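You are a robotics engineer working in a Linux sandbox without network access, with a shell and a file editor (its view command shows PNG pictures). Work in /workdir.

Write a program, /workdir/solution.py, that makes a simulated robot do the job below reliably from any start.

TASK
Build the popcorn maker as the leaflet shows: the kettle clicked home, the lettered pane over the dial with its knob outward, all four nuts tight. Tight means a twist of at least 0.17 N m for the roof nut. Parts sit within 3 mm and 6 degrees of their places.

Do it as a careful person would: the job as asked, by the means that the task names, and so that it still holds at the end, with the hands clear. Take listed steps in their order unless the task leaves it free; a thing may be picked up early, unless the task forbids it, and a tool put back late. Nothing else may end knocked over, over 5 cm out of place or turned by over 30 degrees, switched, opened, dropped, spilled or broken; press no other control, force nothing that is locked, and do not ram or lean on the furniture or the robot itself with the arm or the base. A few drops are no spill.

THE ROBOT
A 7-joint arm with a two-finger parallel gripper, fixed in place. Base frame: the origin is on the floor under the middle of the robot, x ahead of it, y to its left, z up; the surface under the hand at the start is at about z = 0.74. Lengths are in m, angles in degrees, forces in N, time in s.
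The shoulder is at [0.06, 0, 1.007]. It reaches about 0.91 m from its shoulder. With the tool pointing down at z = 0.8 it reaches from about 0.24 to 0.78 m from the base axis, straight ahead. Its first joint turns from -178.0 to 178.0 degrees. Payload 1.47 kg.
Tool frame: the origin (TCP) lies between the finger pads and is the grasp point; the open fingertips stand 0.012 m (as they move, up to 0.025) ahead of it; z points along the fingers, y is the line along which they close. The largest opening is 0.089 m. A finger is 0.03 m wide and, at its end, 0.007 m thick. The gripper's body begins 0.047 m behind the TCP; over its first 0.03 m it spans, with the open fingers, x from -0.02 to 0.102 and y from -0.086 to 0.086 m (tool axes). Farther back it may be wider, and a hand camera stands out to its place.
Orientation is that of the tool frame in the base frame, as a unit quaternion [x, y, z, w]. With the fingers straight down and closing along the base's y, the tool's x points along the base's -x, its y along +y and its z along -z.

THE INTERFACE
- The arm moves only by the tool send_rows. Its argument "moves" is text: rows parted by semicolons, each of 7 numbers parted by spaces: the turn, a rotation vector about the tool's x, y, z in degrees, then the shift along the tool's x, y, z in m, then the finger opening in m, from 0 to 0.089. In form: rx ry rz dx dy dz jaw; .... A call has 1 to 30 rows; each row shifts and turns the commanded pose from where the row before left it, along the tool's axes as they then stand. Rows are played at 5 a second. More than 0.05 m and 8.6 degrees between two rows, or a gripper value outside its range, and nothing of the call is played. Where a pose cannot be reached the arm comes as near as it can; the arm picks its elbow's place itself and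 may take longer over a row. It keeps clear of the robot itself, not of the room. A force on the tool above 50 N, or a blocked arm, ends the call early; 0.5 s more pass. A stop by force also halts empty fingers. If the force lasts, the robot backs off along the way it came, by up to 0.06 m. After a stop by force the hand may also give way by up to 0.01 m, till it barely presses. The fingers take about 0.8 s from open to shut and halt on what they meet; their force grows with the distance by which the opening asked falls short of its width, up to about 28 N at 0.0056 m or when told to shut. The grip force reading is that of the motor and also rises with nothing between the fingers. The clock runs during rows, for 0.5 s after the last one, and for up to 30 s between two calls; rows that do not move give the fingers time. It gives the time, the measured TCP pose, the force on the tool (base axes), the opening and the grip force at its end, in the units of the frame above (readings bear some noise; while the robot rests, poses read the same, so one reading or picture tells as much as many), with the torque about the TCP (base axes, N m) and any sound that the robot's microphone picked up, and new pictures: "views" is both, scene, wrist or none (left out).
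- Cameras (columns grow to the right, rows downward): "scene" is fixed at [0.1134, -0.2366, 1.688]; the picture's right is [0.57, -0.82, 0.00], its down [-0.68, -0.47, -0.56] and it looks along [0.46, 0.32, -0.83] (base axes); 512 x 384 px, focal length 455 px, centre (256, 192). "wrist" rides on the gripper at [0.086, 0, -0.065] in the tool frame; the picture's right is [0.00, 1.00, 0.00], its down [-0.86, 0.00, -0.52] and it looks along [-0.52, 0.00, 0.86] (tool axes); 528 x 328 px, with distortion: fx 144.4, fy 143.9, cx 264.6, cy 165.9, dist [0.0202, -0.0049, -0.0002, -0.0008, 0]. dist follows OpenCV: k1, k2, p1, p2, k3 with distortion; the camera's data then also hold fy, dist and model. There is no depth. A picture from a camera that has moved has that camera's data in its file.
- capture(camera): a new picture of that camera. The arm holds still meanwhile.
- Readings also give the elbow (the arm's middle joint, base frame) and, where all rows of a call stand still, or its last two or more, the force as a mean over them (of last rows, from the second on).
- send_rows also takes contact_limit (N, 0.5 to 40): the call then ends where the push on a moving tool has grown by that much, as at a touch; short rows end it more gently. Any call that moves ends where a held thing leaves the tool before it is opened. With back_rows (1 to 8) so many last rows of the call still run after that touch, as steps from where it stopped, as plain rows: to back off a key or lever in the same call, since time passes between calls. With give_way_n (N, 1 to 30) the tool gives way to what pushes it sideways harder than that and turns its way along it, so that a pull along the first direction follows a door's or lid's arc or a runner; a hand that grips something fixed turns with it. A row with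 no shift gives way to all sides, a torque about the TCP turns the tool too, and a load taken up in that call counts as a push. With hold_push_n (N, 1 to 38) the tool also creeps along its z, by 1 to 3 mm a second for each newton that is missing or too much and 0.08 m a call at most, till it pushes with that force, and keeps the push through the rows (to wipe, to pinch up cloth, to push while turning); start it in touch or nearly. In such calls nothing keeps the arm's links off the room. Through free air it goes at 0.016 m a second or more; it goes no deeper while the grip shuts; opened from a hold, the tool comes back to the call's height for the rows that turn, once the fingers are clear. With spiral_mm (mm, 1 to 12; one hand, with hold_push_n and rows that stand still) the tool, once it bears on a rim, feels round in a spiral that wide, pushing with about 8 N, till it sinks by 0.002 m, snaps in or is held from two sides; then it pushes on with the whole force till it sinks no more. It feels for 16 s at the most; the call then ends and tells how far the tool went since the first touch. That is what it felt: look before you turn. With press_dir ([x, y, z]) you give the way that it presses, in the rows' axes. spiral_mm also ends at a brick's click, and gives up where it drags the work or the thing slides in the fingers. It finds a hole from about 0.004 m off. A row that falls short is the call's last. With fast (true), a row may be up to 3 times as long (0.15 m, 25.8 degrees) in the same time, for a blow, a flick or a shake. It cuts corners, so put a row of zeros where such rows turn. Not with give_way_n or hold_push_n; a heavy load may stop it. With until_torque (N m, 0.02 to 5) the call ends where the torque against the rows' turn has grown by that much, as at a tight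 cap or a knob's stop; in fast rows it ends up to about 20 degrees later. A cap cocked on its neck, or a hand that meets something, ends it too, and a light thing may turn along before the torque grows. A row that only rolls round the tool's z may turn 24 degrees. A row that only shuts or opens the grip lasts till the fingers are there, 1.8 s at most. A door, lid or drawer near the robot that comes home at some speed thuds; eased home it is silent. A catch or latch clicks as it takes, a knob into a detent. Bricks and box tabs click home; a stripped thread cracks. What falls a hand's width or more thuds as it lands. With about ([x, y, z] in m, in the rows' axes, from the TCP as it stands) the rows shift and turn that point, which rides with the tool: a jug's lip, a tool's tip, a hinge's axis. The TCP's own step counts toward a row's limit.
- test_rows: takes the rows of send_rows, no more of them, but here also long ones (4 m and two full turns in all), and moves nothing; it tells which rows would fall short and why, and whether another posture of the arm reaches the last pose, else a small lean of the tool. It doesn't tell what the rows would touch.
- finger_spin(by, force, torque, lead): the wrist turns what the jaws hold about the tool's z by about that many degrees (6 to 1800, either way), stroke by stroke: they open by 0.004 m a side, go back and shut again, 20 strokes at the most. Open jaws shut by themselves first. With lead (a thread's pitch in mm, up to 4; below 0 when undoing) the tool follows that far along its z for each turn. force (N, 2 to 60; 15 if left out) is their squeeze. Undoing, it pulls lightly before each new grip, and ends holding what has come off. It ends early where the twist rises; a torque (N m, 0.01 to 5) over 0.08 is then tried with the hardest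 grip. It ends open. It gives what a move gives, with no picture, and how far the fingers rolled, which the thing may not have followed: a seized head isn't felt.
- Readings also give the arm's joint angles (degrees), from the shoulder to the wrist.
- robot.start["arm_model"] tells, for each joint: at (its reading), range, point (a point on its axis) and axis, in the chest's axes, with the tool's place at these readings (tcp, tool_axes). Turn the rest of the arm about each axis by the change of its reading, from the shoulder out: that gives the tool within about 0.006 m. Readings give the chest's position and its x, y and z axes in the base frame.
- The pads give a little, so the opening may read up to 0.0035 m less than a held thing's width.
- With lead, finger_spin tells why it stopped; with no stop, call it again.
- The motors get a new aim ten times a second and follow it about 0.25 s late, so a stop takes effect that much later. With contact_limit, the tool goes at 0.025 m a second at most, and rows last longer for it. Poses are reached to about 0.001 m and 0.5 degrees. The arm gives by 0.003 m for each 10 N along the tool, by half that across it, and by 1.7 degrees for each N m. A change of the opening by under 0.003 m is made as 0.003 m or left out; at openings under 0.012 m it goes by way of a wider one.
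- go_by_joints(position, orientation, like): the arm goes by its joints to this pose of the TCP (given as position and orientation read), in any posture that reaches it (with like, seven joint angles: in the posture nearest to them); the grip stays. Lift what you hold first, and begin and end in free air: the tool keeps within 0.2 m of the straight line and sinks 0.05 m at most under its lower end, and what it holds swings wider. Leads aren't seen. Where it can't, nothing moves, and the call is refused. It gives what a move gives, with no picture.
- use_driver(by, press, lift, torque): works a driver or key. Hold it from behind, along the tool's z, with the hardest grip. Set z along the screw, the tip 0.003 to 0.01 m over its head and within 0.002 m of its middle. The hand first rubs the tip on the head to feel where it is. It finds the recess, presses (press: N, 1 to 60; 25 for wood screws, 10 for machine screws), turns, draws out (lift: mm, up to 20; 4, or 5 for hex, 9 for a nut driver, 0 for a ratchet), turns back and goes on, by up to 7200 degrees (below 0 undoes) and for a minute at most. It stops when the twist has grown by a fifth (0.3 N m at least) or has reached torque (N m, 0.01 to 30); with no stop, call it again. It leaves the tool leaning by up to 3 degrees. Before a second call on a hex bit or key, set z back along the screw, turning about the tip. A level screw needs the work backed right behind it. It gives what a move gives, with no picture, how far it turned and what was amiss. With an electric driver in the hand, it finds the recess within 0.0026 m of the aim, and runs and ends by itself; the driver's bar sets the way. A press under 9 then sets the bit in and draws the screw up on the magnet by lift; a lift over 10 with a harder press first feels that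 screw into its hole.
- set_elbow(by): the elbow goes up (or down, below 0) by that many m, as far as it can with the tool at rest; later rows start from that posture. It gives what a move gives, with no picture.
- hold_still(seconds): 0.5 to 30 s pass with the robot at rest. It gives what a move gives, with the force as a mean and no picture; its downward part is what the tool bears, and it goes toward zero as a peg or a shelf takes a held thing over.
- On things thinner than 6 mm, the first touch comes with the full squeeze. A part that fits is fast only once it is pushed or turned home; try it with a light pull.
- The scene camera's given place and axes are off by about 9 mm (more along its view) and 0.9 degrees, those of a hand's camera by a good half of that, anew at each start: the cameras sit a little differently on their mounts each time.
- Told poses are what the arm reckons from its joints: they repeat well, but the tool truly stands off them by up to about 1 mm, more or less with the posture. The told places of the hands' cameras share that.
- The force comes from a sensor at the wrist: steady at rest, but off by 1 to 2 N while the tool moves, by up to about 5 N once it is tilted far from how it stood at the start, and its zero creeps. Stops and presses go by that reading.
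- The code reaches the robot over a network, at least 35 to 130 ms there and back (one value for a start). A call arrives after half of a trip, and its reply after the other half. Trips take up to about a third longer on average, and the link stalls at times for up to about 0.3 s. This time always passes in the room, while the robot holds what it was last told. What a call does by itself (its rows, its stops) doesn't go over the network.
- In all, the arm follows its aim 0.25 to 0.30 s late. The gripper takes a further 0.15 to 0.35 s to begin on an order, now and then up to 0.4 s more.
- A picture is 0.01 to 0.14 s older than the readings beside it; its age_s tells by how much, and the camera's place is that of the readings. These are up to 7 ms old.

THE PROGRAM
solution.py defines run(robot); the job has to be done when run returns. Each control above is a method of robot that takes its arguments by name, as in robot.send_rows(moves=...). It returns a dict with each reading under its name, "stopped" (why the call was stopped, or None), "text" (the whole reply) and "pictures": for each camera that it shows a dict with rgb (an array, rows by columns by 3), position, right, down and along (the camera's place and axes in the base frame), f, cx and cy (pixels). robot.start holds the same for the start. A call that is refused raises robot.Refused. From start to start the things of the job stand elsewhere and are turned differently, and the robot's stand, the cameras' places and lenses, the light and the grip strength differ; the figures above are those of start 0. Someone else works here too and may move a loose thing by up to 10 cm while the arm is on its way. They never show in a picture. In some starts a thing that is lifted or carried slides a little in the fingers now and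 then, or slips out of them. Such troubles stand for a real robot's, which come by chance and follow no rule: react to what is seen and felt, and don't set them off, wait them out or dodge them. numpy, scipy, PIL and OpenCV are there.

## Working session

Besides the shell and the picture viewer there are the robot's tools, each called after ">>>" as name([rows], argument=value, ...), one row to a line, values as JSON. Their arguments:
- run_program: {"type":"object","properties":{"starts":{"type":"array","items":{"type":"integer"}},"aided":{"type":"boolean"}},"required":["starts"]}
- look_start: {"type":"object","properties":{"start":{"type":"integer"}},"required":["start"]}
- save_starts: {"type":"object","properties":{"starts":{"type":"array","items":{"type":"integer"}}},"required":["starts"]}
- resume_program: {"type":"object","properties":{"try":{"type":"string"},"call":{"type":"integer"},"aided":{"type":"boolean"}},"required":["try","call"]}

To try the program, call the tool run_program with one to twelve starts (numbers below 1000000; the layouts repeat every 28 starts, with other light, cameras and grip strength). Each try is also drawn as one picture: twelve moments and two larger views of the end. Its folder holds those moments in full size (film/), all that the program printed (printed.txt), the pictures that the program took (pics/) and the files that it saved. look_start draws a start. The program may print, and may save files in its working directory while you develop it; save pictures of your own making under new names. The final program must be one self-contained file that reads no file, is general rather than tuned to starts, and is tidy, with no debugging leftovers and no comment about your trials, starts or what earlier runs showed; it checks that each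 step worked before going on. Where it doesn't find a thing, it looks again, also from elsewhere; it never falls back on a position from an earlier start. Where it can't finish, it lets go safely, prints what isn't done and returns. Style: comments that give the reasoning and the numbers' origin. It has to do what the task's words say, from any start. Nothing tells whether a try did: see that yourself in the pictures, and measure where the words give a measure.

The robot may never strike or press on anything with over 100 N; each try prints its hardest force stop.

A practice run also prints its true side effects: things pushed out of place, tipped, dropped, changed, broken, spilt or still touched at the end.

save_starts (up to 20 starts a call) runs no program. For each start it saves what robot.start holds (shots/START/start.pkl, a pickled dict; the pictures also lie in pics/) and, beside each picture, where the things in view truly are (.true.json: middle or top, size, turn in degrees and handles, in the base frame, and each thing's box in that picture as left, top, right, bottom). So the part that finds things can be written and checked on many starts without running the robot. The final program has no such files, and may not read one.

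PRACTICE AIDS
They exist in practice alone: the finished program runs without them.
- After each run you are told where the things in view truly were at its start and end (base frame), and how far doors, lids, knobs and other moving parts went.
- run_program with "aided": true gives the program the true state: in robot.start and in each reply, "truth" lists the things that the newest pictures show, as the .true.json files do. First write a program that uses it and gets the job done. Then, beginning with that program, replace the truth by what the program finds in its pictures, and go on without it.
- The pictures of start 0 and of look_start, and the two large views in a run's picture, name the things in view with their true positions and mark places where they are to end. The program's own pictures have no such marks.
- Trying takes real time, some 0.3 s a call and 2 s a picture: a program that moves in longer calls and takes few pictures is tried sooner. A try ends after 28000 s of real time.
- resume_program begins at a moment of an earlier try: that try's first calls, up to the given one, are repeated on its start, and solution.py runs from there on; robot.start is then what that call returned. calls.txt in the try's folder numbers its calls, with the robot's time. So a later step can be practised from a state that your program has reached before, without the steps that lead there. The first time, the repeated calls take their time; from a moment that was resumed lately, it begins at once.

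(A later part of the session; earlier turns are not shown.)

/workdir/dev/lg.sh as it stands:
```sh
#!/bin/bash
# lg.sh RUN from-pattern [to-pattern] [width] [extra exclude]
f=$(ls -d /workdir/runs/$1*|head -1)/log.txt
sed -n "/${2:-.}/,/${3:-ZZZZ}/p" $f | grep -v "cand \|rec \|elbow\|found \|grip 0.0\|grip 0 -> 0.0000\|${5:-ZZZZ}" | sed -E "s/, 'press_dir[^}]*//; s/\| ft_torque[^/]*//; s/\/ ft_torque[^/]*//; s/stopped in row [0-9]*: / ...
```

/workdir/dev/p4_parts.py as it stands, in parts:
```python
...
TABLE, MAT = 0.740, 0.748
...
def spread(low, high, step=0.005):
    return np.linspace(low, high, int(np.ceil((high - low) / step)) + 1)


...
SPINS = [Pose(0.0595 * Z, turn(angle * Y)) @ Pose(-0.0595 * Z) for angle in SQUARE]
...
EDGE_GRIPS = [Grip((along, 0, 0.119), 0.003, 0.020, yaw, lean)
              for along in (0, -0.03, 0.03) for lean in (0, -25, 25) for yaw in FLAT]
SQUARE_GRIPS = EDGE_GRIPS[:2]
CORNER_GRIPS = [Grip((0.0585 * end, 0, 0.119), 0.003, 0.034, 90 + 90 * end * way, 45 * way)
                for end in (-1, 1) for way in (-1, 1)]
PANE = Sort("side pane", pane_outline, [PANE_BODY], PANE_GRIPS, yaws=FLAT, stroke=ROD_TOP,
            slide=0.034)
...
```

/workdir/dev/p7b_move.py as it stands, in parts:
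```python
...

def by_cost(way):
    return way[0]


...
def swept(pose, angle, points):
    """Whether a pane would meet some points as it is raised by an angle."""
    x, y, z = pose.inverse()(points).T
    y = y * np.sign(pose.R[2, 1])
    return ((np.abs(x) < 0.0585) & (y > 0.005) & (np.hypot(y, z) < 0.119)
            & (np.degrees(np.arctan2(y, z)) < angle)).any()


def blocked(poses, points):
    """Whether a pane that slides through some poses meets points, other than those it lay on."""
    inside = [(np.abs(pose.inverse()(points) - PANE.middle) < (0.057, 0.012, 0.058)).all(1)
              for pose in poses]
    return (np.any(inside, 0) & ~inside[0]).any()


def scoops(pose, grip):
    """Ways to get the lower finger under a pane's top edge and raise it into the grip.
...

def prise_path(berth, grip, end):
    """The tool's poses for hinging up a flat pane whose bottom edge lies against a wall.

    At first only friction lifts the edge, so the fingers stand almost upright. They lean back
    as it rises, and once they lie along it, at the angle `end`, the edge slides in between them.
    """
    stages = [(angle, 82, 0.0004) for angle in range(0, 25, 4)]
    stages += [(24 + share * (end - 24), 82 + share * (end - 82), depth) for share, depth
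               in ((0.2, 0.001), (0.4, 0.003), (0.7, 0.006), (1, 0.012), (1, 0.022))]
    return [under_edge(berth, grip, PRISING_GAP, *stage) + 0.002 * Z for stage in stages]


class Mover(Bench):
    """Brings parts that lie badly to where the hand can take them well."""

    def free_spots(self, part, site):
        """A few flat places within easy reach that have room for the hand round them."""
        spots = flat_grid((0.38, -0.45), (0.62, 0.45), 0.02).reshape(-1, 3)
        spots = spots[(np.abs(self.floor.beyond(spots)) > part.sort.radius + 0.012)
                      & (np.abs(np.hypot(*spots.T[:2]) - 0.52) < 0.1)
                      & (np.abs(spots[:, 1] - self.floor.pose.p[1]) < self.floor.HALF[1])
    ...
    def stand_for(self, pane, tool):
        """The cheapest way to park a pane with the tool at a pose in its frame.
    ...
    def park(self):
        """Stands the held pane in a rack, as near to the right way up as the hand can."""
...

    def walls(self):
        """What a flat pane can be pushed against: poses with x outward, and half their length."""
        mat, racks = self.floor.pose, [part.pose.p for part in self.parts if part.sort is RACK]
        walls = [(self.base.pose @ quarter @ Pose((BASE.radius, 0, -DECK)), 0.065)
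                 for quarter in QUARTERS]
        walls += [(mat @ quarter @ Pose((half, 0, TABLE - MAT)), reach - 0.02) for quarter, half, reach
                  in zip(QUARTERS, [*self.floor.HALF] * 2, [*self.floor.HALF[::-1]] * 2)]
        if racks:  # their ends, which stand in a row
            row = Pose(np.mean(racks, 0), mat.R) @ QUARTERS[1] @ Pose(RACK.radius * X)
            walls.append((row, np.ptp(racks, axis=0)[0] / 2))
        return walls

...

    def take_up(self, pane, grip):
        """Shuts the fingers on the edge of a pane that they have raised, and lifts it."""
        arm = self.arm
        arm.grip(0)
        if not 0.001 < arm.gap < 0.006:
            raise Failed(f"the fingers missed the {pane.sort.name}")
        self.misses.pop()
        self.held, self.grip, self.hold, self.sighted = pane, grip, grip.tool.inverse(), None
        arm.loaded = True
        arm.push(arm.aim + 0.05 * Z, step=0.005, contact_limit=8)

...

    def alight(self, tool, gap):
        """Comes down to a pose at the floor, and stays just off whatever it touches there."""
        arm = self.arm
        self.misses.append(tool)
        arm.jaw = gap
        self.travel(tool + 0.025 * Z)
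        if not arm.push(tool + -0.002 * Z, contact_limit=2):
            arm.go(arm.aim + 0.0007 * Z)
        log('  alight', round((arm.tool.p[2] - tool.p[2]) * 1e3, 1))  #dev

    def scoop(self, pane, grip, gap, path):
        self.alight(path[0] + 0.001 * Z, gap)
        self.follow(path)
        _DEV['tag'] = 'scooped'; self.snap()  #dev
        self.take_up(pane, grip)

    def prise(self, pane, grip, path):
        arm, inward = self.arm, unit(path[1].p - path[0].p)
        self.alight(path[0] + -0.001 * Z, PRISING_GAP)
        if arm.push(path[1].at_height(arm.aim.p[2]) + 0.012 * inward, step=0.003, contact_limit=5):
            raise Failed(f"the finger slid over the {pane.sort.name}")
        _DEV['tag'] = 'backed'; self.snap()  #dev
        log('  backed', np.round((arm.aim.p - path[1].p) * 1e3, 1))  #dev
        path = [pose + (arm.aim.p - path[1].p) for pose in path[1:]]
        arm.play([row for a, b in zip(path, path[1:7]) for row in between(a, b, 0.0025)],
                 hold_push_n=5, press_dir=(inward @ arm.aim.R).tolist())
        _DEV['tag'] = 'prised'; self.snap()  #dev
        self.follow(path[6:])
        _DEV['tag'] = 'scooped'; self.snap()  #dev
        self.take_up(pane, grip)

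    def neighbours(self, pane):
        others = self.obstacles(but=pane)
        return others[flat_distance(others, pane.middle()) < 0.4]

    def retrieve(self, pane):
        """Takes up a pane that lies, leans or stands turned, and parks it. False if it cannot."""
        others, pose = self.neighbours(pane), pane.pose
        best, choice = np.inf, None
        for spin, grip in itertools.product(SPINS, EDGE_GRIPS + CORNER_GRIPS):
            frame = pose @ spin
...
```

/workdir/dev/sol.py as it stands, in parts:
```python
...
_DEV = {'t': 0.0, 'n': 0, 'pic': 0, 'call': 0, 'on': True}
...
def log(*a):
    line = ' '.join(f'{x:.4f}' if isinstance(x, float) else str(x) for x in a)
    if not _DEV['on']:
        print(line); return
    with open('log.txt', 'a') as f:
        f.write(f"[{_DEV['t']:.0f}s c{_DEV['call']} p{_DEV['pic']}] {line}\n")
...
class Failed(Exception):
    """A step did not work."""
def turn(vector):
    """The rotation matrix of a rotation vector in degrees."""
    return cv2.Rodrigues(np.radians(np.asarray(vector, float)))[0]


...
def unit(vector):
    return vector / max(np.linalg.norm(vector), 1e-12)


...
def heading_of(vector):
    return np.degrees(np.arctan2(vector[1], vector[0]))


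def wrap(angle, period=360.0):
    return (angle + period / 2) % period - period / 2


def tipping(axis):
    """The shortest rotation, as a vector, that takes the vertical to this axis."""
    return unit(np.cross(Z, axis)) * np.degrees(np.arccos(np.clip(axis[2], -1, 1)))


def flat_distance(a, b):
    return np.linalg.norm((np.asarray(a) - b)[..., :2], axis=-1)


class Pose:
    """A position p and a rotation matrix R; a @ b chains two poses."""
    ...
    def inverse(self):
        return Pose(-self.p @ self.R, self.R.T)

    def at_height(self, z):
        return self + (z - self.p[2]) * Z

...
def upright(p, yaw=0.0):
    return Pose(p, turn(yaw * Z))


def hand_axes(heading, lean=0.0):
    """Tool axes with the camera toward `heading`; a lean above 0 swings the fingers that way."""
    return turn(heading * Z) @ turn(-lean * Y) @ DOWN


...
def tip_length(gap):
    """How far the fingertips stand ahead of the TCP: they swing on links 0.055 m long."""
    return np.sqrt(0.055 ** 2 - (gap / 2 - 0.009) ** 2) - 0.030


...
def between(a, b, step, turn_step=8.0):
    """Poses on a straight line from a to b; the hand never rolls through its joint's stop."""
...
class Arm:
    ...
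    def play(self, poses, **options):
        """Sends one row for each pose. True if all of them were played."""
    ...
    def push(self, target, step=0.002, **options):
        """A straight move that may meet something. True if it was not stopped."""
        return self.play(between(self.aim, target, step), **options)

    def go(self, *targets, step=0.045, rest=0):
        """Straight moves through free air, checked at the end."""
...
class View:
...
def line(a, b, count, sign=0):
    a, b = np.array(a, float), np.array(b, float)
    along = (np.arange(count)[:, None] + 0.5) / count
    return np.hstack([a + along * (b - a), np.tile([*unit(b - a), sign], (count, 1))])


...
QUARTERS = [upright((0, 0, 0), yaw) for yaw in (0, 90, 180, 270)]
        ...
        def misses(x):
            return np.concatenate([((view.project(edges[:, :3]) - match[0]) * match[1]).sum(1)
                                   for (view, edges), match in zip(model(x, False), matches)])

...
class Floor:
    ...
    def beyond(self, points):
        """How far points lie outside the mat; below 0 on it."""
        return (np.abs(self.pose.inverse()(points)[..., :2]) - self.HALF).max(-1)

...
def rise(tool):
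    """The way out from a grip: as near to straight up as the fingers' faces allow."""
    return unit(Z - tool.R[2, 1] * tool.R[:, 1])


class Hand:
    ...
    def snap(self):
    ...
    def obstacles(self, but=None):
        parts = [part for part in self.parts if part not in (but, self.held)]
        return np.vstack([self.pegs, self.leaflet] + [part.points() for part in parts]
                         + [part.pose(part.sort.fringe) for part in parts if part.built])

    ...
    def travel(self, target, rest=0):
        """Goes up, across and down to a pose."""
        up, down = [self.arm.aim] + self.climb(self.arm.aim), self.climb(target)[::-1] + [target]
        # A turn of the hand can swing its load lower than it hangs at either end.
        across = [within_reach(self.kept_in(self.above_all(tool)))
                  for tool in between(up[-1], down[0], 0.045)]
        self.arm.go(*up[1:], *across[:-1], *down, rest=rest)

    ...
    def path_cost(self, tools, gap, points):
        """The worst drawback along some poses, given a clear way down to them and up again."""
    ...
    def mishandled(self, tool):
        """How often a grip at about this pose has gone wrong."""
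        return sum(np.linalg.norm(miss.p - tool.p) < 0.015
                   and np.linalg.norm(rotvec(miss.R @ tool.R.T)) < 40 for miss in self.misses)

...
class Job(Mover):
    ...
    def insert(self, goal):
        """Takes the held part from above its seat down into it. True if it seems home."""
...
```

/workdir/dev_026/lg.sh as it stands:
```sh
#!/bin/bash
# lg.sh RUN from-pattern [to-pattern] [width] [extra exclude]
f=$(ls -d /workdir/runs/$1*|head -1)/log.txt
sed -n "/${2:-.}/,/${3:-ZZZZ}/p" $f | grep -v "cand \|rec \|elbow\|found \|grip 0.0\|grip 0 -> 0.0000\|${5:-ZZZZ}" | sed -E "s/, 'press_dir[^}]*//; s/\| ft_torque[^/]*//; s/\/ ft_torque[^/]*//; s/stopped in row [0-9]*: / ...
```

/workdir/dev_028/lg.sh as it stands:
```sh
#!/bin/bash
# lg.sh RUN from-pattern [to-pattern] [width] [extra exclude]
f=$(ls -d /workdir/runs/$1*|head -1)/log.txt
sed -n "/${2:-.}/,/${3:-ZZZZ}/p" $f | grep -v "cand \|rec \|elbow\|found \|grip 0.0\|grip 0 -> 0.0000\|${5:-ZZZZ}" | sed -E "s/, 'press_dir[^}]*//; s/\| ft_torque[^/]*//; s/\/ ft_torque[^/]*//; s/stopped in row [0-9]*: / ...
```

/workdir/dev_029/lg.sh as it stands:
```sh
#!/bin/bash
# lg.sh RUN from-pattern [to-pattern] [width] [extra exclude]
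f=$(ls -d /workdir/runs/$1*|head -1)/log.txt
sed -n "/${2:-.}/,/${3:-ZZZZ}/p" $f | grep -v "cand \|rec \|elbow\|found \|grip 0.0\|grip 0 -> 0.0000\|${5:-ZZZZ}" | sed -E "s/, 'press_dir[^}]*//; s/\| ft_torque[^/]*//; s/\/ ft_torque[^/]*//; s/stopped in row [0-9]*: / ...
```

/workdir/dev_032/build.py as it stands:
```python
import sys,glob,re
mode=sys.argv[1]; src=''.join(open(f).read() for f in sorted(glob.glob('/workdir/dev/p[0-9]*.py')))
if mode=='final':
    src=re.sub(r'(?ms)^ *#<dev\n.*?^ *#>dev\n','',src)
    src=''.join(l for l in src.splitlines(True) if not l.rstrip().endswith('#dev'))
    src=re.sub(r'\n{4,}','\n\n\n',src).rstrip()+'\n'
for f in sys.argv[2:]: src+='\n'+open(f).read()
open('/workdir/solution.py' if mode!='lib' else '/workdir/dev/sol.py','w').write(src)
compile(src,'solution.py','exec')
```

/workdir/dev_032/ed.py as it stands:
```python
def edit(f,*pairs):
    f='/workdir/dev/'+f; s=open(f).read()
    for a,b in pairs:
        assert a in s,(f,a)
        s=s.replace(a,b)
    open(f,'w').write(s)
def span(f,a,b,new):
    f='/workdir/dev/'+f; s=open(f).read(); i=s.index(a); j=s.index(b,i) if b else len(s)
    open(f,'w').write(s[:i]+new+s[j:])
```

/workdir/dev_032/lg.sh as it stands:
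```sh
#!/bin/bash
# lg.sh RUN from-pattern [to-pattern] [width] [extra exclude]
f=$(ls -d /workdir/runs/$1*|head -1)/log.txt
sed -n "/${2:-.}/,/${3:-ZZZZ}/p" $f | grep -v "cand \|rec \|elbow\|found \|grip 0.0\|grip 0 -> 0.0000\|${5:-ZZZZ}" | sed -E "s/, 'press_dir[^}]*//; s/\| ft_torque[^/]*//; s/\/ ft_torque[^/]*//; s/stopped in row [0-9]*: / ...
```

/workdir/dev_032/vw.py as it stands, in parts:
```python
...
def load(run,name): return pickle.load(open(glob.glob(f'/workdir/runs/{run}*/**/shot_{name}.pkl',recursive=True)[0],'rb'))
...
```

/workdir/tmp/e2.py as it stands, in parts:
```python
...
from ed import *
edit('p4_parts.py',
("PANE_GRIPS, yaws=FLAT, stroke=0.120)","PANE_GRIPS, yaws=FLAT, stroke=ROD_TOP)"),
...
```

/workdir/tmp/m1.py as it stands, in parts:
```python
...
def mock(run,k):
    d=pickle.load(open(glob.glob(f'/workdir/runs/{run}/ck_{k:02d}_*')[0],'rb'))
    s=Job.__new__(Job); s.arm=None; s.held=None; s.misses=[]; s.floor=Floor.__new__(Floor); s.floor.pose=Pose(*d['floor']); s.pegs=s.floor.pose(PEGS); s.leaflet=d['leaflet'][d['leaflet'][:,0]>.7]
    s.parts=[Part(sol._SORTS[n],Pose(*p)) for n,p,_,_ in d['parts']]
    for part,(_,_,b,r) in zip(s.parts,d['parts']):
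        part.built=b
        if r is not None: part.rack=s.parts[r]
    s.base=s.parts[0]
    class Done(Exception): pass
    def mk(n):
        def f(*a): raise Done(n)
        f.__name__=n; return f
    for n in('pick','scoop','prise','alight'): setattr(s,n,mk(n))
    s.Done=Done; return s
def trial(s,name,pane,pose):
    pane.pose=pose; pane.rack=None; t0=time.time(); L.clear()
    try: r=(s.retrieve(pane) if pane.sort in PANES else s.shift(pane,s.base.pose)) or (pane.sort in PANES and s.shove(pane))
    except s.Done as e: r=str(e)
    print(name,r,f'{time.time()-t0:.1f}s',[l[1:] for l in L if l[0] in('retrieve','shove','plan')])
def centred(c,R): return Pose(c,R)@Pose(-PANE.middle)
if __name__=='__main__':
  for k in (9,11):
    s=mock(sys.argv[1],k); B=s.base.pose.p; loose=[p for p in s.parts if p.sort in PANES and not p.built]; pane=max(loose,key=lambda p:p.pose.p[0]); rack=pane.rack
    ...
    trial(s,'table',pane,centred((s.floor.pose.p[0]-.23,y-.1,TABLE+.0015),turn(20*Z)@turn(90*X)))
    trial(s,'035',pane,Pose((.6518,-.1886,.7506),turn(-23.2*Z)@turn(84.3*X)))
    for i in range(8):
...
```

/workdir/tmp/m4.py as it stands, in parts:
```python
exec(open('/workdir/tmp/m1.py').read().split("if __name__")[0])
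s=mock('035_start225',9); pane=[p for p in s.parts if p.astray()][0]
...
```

>>> resume_program(try="039_start225", call=537, aided=true)

```text
start 225: the program ran to its end; ended at 1016 s after 13 calls; force stops 0; side effects: none; picture: runs/042_start225/film.png
truly, at the start (base frame, m): popcorn maker base middle [0.66, -0.052, 0.839], turned 95.0 degrees; popcorn catcher middle [0.678, 0.11, 0.76], turned -90.0 degrees; kernel stirrer middle [0.487, -0.239, 0.764], turned 149.0 degrees; kettle lid middle [0.607, -0.269, 0.759], turned -61.0 degrees; corner post middle [0.523, 0.325, 0.81], turned -90.0 degrees; corner post middle [0.523, 0.255, 0.81], turned -90.0 degrees; corner post middle [0.523, 0.185, 0.81], turned -90.0 degrees; corner post middle [0.523, 0.115, 0.81], turned -90.0 degrees; side pane middle [0.726, -0.38, 0.807], turned -90.0 degrees; side pane middle [0.661, -0.38, 0.807], turned -90.0 degrees; side pane middle [0.596, -0.38, 0.807], turned -90.0 degrees; hatch pane middle [0.525, -0.38, 0.807], turned -90.0 degrees; popcorn maker roof middle [0.649, 0.344, 0.767], turned 97.0 degrees; popping kettle middle [0.73, -0.269, 0.772], turned 31.0 degrees; roof nut middle [0.477, 0.385, 0.749], turned -71.0 degrees; roof nut middle [0.414, 0.032, 0.749], turned -113.0 degrees
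truly, at the end (base frame, m): popcorn maker base middle [0.619, -0.047, 0.839], turned 96.0 degrees; popcorn catcher middle [0.615, -0.047, 0.81], turned -85.0 degrees; kettle lid middle [0.615, -0.048, 0.88], turned -11.0 degrees; corner post middle [0.544, 0.01, 0.856], turned -84.0 degrees; corner post middle [0.557, -0.119, 0.856], turned -84.0 degrees; corner post middle [0.674, 0.023, 0.856], turned -85.0 degrees; corner post middle [0.687, -0.106, 0.856], turned -84.0 degrees; side pane middle [0.61, 0.017, 0.857], turned 5.0 degrees; side pane middle [0.609, -0.221, 0.749], turned 1.0 degrees; side pane middle [0.622, -0.112, 0.857], turned 5.0 degrees; hatch pane middle [0.521, -0.38, 0.807], turned -90.0 degrees; popcorn maker roof middle [0.649, 0.344, 0.767], turned 97.0 degrees; popping kettle middle [0.615, -0.048, 0.85], turned 81.0 degrees; roof nut middle [0.477, 0.385, 0.749], turned -71.0 degrees; roof nut middle [0.414, 0.032, 0.749], turned -113.0 degrees; roof nut middle [0.376, 0.087, 0.749], turned 174.0 degrees
```

```bash
cd /workdir; bash dev/lg.sh 042 . ZZZ 160 "settle\|stray side\|go_by\|rows.*push" | head -70
```

```text
[998s c0] sag .0600
[1004s c539] alight -.9000
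[1006s c540] rows 10 cl5 off [ 2.4 -15. 2.8] <.6171 -.2892 .774 yaw 5.5 tilt 179.6> F [0.2 0.1 2.7] | CONTACT
[1006s c541] TELL push [.611, -.224, .749] 90 1.0000 <.6171 -.2892 .774 yaw 5.5 tilt 179.6> [0.2 0.1 2.7]
[1012s c545] rows 3 cl2 off [-0. -1.6 3.4] <.6183 -.3056 .7731 yaw 5.4 tilt 179.7> F [ 1.2 -0.8 0.5] | CONTACT
[1014s c547] rows 23 cl5 off [ 4.9 -43.4 0.6] <.6183 -.3035 .7741 yaw 5.4 tilt 179.7> F [ 1.5 -1.1 0.5] | CONTACT
[1014s c548] TELL backed [0.61, -.221, .749] 90 1.0000 <.6183 -.3035 .7741 yaw 5.4 tilt 179.7> [ 1.5 -1.1 0.5]
[1014s c548] backed [ 3.8 -31.5 0.9]
[1016s c550] TELL prised [.609, -.221, .749] 90 1.0000 <.6166 -.2952 .7896 yaw 5.4 tilt 179.7> [ 0.2 -1. 0. ]
```

```bash
cd /workdir && python3 - <<'E'
import pickle,glob,numpy as np
for f in sorted(glob.glob('runs/032*/ck_01*')):
    d=pickle.load(open(f,'rb')); m=d['floor'][0]; l=d['leaflet']; l=l[l[:,0]>.7]-m; b=d['parts'][0][1][0]-m
    print(f[14:17],np.round(m[:2],2),'base',np.round(b[:2],2),'leaflet',np.round(l.min(0),2) if len(l) else '',np.round(l.max(0),2) if len(l) else '')
E
```

```text
224 [0.62 0.09] base [ 0.   -0.01] leaflet [ 0.16  0.02 -0.01] [0.29 0.48 0.25]
225 [ 0.62 -0.06] base [-0.01  0.01] leaflet [ 0.16  0.02 -0.01] [0.29 0.47 0.25]
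226 [ 0.62 -0.06] base [0. 0.] leaflet [ 0.16  0.02 -0.01] [0.29 0.47 0.25]
227 [0.62 0.04] base [ 0.   -0.01] leaflet [ 0.16  0.02 -0.01] [0.29 0.48 0.25]
228 [0.62 0.04] base [ 0.01 -0.  ] leaflet [ 0.16  0.04 -0.01] [0.29 0.5  0.25]
229 [0.6  0.04] base [ 0.02 -0.  ] leaflet [ 0.18 -0.01 -0.01] [0.31 0.45 0.25]
230 [ 0.62 -0.06] base [0. 0.] leaflet [ 0.17  0.01 -0.01] [0.3  0.46 0.25]
231 [0.62 0.14] base [-0.03 -0.03] leaflet [ 0.16 -0.01 -0.01] [0.29 0.45 0.25]
232 [0.62 0.04] base [ 0.01 -0.  ] leaflet [ 0.16  0.02 -0.01] [0.29 0.48 0.25]
233 [0.62 0.09] base [ 0.   -0.01] leaflet [ 0.16  0.02 -0.01] [0.29 0.48 0.25]
234 [0.62 0.04] base [ 0. -0.] leaflet [ 0.16  0.02 -0.01] [0.29 0.48 0.25]
235 [ 0.62 -0.04] base [0.01 0.04] leaflet [ 0.16  0.05 -0.01] [0.29 0.51 0.25]
```

```bash
cd /workdir && python3 - <<'E'
import sys; sys.path.insert(0,'dev')
from ed import *
span('p7b_move.py','def prise_path(','class Mover','')
span('p7b_move.py','LYING = ','\n\ndef by_cost','')
span('p7b_move.py','    def walls(','    def take_up(','')
span('p7b_move.py','    def take_up(',None,'''    def alight(self, tool, gap):
        """Comes down to a pose close above the floor; if it touches, it stays just off it."""
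        arm = self.arm
        self.misses.append(tool)
        arm.jaw = gap
        self.travel(tool + 0.025 * Z)
        if not arm.push(tool + -0.001 * Z, contact_limit=2):
            if arm.tool.p[2] > tool.p[2] + 0.003:
                raise Failed("the fingers came down on something")
            arm.go(arm.aim + 0.0005 * Z)
        log('  alight', round((arm.tool.p[2] - tool.p[2]) * 1e3, 1))  #dev

    def scoop(self, pane, grip, gap, path):
        """Raises a pane's edge on the lower finger until it lies in the grip, and lifts it."""
        arm = self.arm
        self.alight(path[0], gap)
        # Whatever stops one of these steps has only come sooner than thought.
        for last, pose in zip(path, path[1:]):
            arm.push(Pose(arm.aim.p + pose.p - last.p, pose.R), step=0.004, contact_limit=5)
        _DEV['tag'] = 'scooped'; self.snap()  #dev
        arm.grip(0)
        if not 0.001 < arm.gap < 0.006:
            raise Failed(f"the fingers missed the {pane.sort.name}")
        self.misses.pop()
        self.held, self.grip, self.hold, self.sighted = pane, grip, grip.tool.inverse(), None
        arm.loaded = True
        arm.push(arm.aim + 0.05 * Z, step=0.005, contact_limit=8)

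    def neighbours(self, pane):
        others = self.obstacles(but=pane)
        return others[flat_distance(others, pane.middle()) < 0.4]

    def retrieval(self, pane, pose):
        """The best way to take up a pane at a pose so that it can be parked; None if none.

        Gives the quarter turn that brings the gripped edge to the top, and the action.
        """
        others, best, choice = self.neighbours(pane), np.inf, None
        for spin, grip in itertools.product(SPINS, EDGE_GRIPS + CORNER_GRIPS):
            frame = pose @ spin
            tool = frame @ grip.tool
            ways = [(self.path_cost([tool + 0.045 * rise(tool), tool], 0.019, others)
                     + 4 * self.mishandled(tool), functools.partial(self.pick, pane, grip))]
            if grip in EDGE_GRIPS and abs(frame.R[2, 1]) > 0.2:
                ways += [(cost + self.path_cost(path[:2] + path[2::2], gap, others)
                          + 4 * self.mishandled(path[0]),
                          functools.partial(self.scoop, pane, grip, gap, path))
                         for cost, gap, path, pitch in scoops(frame, grip)
                         if not swept(frame, pitch, others)]
            cost, way = min(ways, key=by_cost)
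            if cost < best:
                cost += self.stand_for(pane, spin @ grip.tool)[0]
            if cost < best:
                best, choice = cost, (spin, way)
        log('retrieve', round(best, 2), choice and (choice[1].func.__name__, pose @ choice[0] @ choice[1].args[1].tool, choice[1].args[1].spot, choice[1].args[2:3]))  #dev
        return choice

    def retrieve(self, pane):
        """Takes up a pane that lies, leans or stands turned, and parks it. False if it cannot."""
        spin, take = self.retrieval(pane, pane.pose) or (None, None)
        if take:
            pane.pose, pane.rack = pane.pose @ spin, None
            take()
            self.hold = self.hold @ spin.inverse()
            self.park()
        return bool(take)

    def shoves(self, pane):
        """Ways to push a lying pane by an edge: round till it is square, and to the mat's edge.

        Each is a cost, the opening, the tool's poses, and how the pane then lies.
        """
        others, middle, mat = self.neighbours(pane), pane.middle(), self.floor.pose
        normal = pane.pose.R[:, 1] * np.sign(pane.pose.R[2, 1])
        flat = Pose(middle, turn(-tipping(normal)) @ pane.pose.R) @ Pose(-PANE.middle)
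        flat = flat.at_height(MAT + 0.0015)
        for spin, end, gap, before in itertools.product(SPINS, QUARTERS[::2], (0.07, 0.03),
                                                        (0, 0.025, 0.05)):
            ahead, brink = -(flat @ spin).R[:, 2], mat @ end @ Pose(self.floor.HALF[0] * X)
            yaw = wrap(brink.yaw - heading_of(ahead))
            # It follows both fingers round a radius of its radius of gyration squared
            # (0.0023 m2, here with a margin) over their distance from its middle line.
            pivot = middle + np.sign(yaw) * 0.0027 / (gap / 2 + 0.007) * np.cross(Z, ahead)
            moves = [Pose()] + [upright(pivot + before * ahead, angle) @ Pose(-pivot)
                                for angle in np.linspace(0, yaw, 5)]
            # Its middle is to pass the edge by a little: so the last of the way is done afresh.
            way = 0.003 - brink.inverse()(moves[-1](middle))[0]
            way = way - 0.015 if abs(yaw) > 5 or way + before > 0.04 else max(way, 0.004)
            moves += [moves[-1] + step * brink.R[:, 0] for step in spread(0, max(0, way), 0.03)]
            if abs(yaw) > 65 or way < -0.008 or blocked([move @ flat for move in moves], others):
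                continue
            moves[0] = Pose(-0.008 * ahead)
            foot = (flat @ spin)(0.119 * Z) + -0.0007 * Z
            # The fingers' leading corners go on the floor, so the hand can lean only forward.
            for side, lean in itertools.product((1, -1), (0, 20)):
                axes = hand_axes(heading_of(side * ahead), -side * lean)
                tool = Pose(foot - axes @ (tip_length(gap) * Z + 0.015 * side * X), axes)
                path = [move @ tool for move in moves]
                yield (self.path_cost(path[::2] + path[-1:], gap, others) + 20 * (before - gap)
                       + abs(yaw) / 20 + 4 * self.mishandled(path[0]), gap, path, moves[-1] @ flat)

    def shove(self, pane):
        """Pushes a flat pane half off the mat, where it tips. False if it cannot."""
        arm, lying = self.arm, abs(pane.pose.R[2, 1]) > 0.9 and self.floor.beyond(pane.middle()) < 0.004
        cost, gap, path, there = min(self.shoves(pane) if lying else [], key=by_cost,
                                     default=(np.inf, None, None, None))
        log('shove', round(cost, 1), path and (gap, path[0], path[-1], there(PANE.middle)))  #dev
        if cost == np.inf:
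            return False
        self.alight(path[0], gap)
        arm.play([row + (arm.aim.p[2] - path[0].p[2]) * Z for a, b in zip(path, path[1:])
                  for row in between(a, b, 0.003, 2)], contact_limit=6)
        arm.go(arm.aim + 0.004 * unit(path[0].p - path[-1].p))
        pane.pose, pane.rack = there, None
        return True
''')
edit('p4_parts.py',("SQUARE_GRIPS = EDGE_GRIPS[:2]\n",""))
s=open('tmp/m1.py').read()
s=s.replace("'pick','scoop','prise','alight'","'pick','scoop','alight'").replace("for k in (9,11)","for k in (10,11)").replace("    trial(s,'035'","""    for yy in (-.15,-.17,-.19):
      for o in (.003,.007): trial(s,f'tipped {yy} {o}',pane,s.floor.pose@Pose((.14,yy,0),turn(np.degrees(np.arcsin(.008/(.0595+o)))*Y))@centred((o,0,.0015),turn(90*Z)@turn(90*X)))
    trial(s,'035'""")
open('tmp/m1.py','w').write(s)
E
sed -n 1,16p dev/p7b_move.py; python3 dev/build.py lib; python3 tmp/m1.py 032_start225 2>&1 | sed 's/np.float64//g; s/array//g' | cut -c1-170
```

```text
# ---------------------------------------------------------------------------- moving things

# Places to try for a pane, along and across its slot, which takes it from about 1 mm off.
SEARCH = 0.001 * np.array([(0, 0), (1.2, 0), (-1.2, 0), (0, 1), (0, -1), (1.2, 1), (-1.2, -1),
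                           (1.2, -1), (-1.2, 1), (2.5, 0), (-2.5, 0), (0, 2), (0, -2)])

# A pane in a rack on one corner, with its lower edge resting on the slot's far end. The slot
# is too short for a pane's long edge, but a corner finds it from 0.008 m off.
COCKED = Pose(-0.047 * X, turn(-8.6 * Y)) @ Pose(0.0585 * X)


def by_cost(way):
    return way[0]


def raised(pose, angle):
<0.6161 -0.0479 0.7980 yaw 5.4 tilt 0.0> [('nut', ([0.3763, 0.0877])), ('nut', ([ 0.4682, -0.1412])), ('nut', ([0.4136, 0.0324])), ('nut', ([0.4771, 0.3845])), ('sid', ([
flat square False 3.8s [(inf, None), ((inf), (0.07, <0.5436 -0.2049 0.7673 yaw 0.0 tilt 180.0>, <0.6760 -0.2050 0.7673 yaw -0.1 tilt 180.0>, ([ 0.7505, -0.2052,  0.7495])
flat 30 alight 3.6s [(inf, None), ((1.0), (0.03, <0.5646 -0.2572 0.7735 yaw 30.0 tilt 180.0>, <0.6760 -0.1994 0.7735 yaw -0.1 tilt 180.0>, ([ 0.7505, -0.1996,  0.7495])))
lean 27 scoop 3.6s [((11.44), ('scoop', <0.5821 -0.1779 0.7760 yaw -90.0 tilt 90.0>, ([0.   , 0.   , 0.119]), ((0.03442222010113172),)))]
lean 27 side scoop 3.6s [((6.44), ('scoop', <0.5821 -0.1779 0.7760 yaw -90.0 tilt 90.0>, ([0.   , 0.   , 0.119]), ((0.03442222010113172),)))]
lean 60 scoop 3.4s [((11.1), ('scoop', <0.5525 -0.1690 0.7757 yaw -133.0 tilt 111.5>, ([-0.03 ,  0.   ,  0.119]), ((0.023503113073145645),)))]
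on racks scoop 3.1s [((10.25), ('scoop', <0.6907 -0.2870 0.7655 yaw -0.0 tilt 90.0>, ([-0.03 ,  0.   ,  0.119]), ((0.03442222010113172),)))]
parked turned pick 0.2s [((3.92), ('pick', <0.5958 -0.3346 0.8747 yaw 89.8 tilt 143.6>, ([-0.0585,  0.    ,  0.119 ]), ()))]
overhang alight 2.1s [(inf, None), ((-1.4), (0.07, <0.4303 -0.2499 0.7673 yaw 0.0 tilt 180.0>, <0.6759 -0.2503 0.7673 yaw -0.1 tilt 180.0>, ([ 0.7504, -0.2505,  0.7495]))
table False 3.1s [(inf, None), (inf, None)]
tipped -0.15 0.003 scoop 2.5s [((7.65), ('scoop', <0.7021 -0.2400 0.7573 yaw -90.1 tilt 97.4>, ([0.03 , 0.   , 0.119]), ((0.023711110050565858),)))]
tipped -0.15 0.007 False 2.4s [(inf, None), (inf, None)]
tipped -0.17 0.003 scoop 2.1s [((7.54), ('scoop', <0.7021 -0.2600 0.7573 yaw -90.1 tilt 97.4>, ([0.03 , 0.   , 0.119]), ((0.023711110050565858),)))]
tipped -0.17 0.007 False 2.2s [(inf, None), (inf, None)]
tipped -0.19 0.003 scoop 2.2s [((7.42), ('scoop', <0.7020 -0.2800 0.7573 yaw -90.1 tilt 97.4>, ([0.03 , 0.   , 0.119]), ((0.023711110050565858),)))]
tipped -0.19 0.007 False 2.1s [(inf, None), (inf, None)]
035 scoop 2.5s [((6.9), ('scoop', <0.6310 -0.3134 0.7629 yaw -23.2 tilt 95.7>, ([0.03 , 0.   , 0.119]), ((0.02870962807416326),)))]
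rand 57 alight 3.4s [(inf, None), ((6.1), (0.07, <0.5824 -0.3022 0.7673 yaw 57.3 tilt 180.0>, <0.6760 -0.2032 0.7673 yaw -0.1 tilt 180.0>, ([ 0.7505, -0.2034,  0.7495])))
rand 46 False 2.8s [(inf, None), ((inf), (0.07, <0.6378 -0.2891 0.7673 yaw 46.1 tilt 180.0>, <0.6760 -0.2098 0.7673 yaw -0.1 tilt 180.0>, ([ 0.7505, -0.21  ,  0.7495])))]
rand 24 alight 3.6s [(inf, None), ((0.9), (0.03, <0.5542 -0.2501 0.7735 yaw 23.5 tilt 180.0>, <0.6760 -0.2070 0.7735 yaw -0.1 tilt 180.0>, ([ 0.7505, -0.2071,  0.7495])))
rand 8 alight 3.3s [(inf, None), ((-0.2), (0.03, <0.5419 -0.2218 0.7735 yaw 7.7 tilt 180.0>, <0.6760 -0.2097 0.7735 yaw -0.1 tilt 180.0>, ([ 0.7505, -0.2098,  0.7495])))]
rand 85 False 3.2s [(inf, None), ((inf), (0.07, <0.5690 -0.1928 0.7673 yaw -5.1 tilt 180.0>, <0.6760 -0.2005 0.7673 yaw -0.1 tilt 180.0>, ([ 0.7505, -0.2007,  0.7495])))]
rand 72 alight 2.8s [(inf, None), ((0.3), (0.03, <0.6021 -0.1996 0.7735 yaw -17.5 tilt 180.0>, <0.6759 -0.2301 0.7735 yaw -0.1 tilt 180.0>, ([ 0.7504, -0.2303,  0.7495]))
rand 48 False 2.9s [(inf, None), ((inf), (0.07, <0.5726 -0.1720 0.7673 yaw -41.6 tilt 180.0>, <0.6759 -0.2429 0.7673 yaw -0.1 tilt 180.0>, ([ 0.7504, -0.2431,  0.7495])))
rand 56 False 2.9s [(inf, None), ((inf), (0.07, <0.6211 -0.1746 0.7673 yaw -33.7 tilt 180.0>, <0.6759 -0.2312 0.7673 yaw -0.1 tilt 180.0>, ([ 0.7504, -0.2313,  0.7495])))
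<0.6154 -0.0479 0.7980 yaw 5.3 tilt 0.0> [('nut', ([0.3763, 0.0877])), ('nut', ([ 0.4682, -0.1412])), ('nut', ([0.4136, 0.0324])), ('nut', ([0.4771, 0.3845])), ('sid', ([
flat square False 3.3s [(inf, None), ((inf), (0.07, <0.5429 -0.2049 0.7673 yaw 0.0 tilt 180.0>, <0.6760 -0.2050 0.7673 yaw -0.1 tilt 180.0>, ([ 0.7505, -0.2052,  0.7495])
flat 30 alight 3.1s [(inf, None), ((1.0), (0.03, <0.5639 -0.2571 0.7735 yaw 30.0 tilt 180.0>, <0.6760 -0.1994 0.7735 yaw -0.1 tilt 180.0>, ([ 0.7505, -0.1996,  0.7495])))
lean 27 scoop 2.6s [((10.1), ('scoop', <0.5814 -0.1779 0.7760 yaw -90.0 tilt 90.0>, ([0.   , 0.   , 0.119]), ((0.027999999999999997),)))]
lean 27 side scoop 2.6s [((5.1), ('scoop', <0.5814 -0.1779 0.7760 yaw -90.0 tilt 90.0>, ([0.   , 0.   , 0.119]), ((0.027999999999999997),)))]
lean 60 scoop 3.4s [((10.17), ('scoop', <0.5518 -0.1689 0.7757 yaw -133.0 tilt 111.5>, ([-0.03 ,  0.   ,  0.119]), ((0.023503113073145645),)))]
on racks scoop 3.5s [((9.8), ('scoop', <0.6280 -0.2900 0.7655 yaw -0.0 tilt 90.0>, ([-0.03 ,  0.   ,  0.119]), ((0.03442222010113172),)))]
parked turned pick 0.4s [((3.91), ('pick', <0.5329 -0.3376 0.8747 yaw 90.1 tilt 143.6>, ([-0.0585,  0.    ,  0.119 ]), ()))]
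overhang alight 2.0s [(inf, None), ((-1.4), (0.07, <0.5953 -0.2499 0.7673 yaw 0.0 tilt 180.0>, <0.5539 -0.2500 0.7673 yaw -0.1 tilt 180.0>, ([ 0.4794, -0.2498,  0.7495]))
table False 3.1s [(inf, None), (inf, None)]
tipped -0.15 0.003 scoop 2.4s [((7.6), ('scoop', <0.7021 -0.2400 0.7573 yaw -90.1 tilt 97.4>, ([0.03 , 0.   , 0.119]), ((0.023711110050565858),)))]
tipped -0.15 0.007 False 2.6s [(inf, None), (inf, None)]
tipped -0.17 0.003 scoop 2.1s [((7.49), ('scoop', <0.7021 -0.2600 0.7573 yaw -90.1 tilt 97.4>, ([0.03 , 0.   , 0.119]), ((0.023711110050565858),)))]
tipped -0.17 0.007 False 1.9s [(inf, None), (inf, None)]
tipped -0.19 0.003 scoop 1.9s [((7.37), ('scoop', <0.7020 -0.2800 0.7573 yaw -90.1 tilt 97.4>, ([0.03 , 0.   , 0.119]), ((0.023711110050565858),)))]
tipped -0.19 0.007 False 2.2s [(inf, None), (inf, None)]
035 scoop 4.0s [((5.44), ('scoop', <0.5758 -0.2897 0.7629 yaw -23.2 tilt 95.7>, ([-0.03 ,  0.   ,  0.119]), ((0.02870962807416326),)))]
rand 57 False 3.7s [(inf, None), ((inf), (0.07, <0.5575 -0.1882 0.7673 yaw -32.7 tilt 180.0>, <0.6759 -0.2430 0.7673 yaw -0.1 tilt 180.0>, ([ 0.7504, -0.2432,  0.7495])))
rand 46 False 2.9s [(inf, None), ((inf), (0.07, <0.6378 -0.2891 0.7673 yaw 46.1 tilt 180.0>, <0.6760 -0.2098 0.7673 yaw -0.1 tilt 180.0>, ([ 0.7505, -0.21  ,  0.7495])))]
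rand 24 alight 3.4s [(inf, None), ((0.9), (0.03, <0.5542 -0.2501 0.7735 yaw 23.5 tilt 180.0>, <0.6760 -0.2069 0.7735 yaw -0.1 tilt 180.0>, ([ 0.7505, -0.2071,  0.7495])))
rand 8 alight 3.9s [(inf, None), ((-0.2), (0.03, <0.5419 -0.2217 0.7735 yaw 7.7 tilt 180.0>, <0.6760 -0.2096 0.7735 yaw -0.1 tilt 180.0>, ([ 0.7505, -0.2098,  0.7495])))]
rand 85 False 3.8s [(inf, None), ((inf), (0.07, <0.5690 -0.1928 0.7673 yaw -5.1 tilt 180.0>, <0.6760 -0.2005 0.7673 yaw -0.1 tilt 180.0>, ([ 0.7505, -0.2006,  0.7495])))]
rand 72 alight 3.1s [(inf, None), ((0.3), (0.03, <0.6021 -0.1996 0.7735 yaw -17.5 tilt 180.0>, <0.6759 -0.2301 0.7735 yaw -0.1 tilt 180.0>, ([ 0.7504, -0.2302,  0.7495]))
rand 48 False 3.4s [(inf, None), ((inf), (0.07, <0.5726 -0.1720 0.7673 yaw -41.6 tilt 180.0>, <0.6759 -0.2429 0.7673 yaw -0.1 tilt 180.0>, ([ 0.7504, -0.2431,  0.7495])))
rand 56 False 3.1s [(inf, None), ((inf), (0.07, <0.6211 -0.1746 0.7673 yaw -33.7 tilt 180.0>, <0.6759 -0.2311 0.7673 yaw -0.1 tilt 180.0>, ([ 0.7504, -0.2313,  0.7495])))
```

```bash
cd /workdir && ls && ls dev && wc -l dev/p*.py
```

```text
dev
dev_026
dev_028
dev_029
dev_032
pics
runs
shots
solution.py
solution_032.py
start0
tmp
build.py
data.py
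e1.py
e2.py
e3.py
e4.py
ed.py
kin.py
lg.sh
lib0.py
mont.py
p1_head.py
p2_arm.py
p3_vision.py
p4_parts.py
p5_find.py
p6_hand.py
p7_look.py
p7b_move.py
p8_job.py
sol.py
stage1.py
stage2.py
stage3.py
stage3a.py
stage3b.py
stage3c.py
stage3d.py
vis0.py
vw.py
x1.py
x2.py
x3.py
x4.py
x5.py
x6.py
   133 dev/p1_head.py
   193 dev/p2_arm.py
   259 dev/p3_vision.py
   297 dev/p4_parts.py
   393 dev/p5_find.py
   319 dev/p6_hand.py
   278 dev/p7_look.py
   325 dev/p7b_move.py
   354 dev/p8_job.py
  2551 total
```

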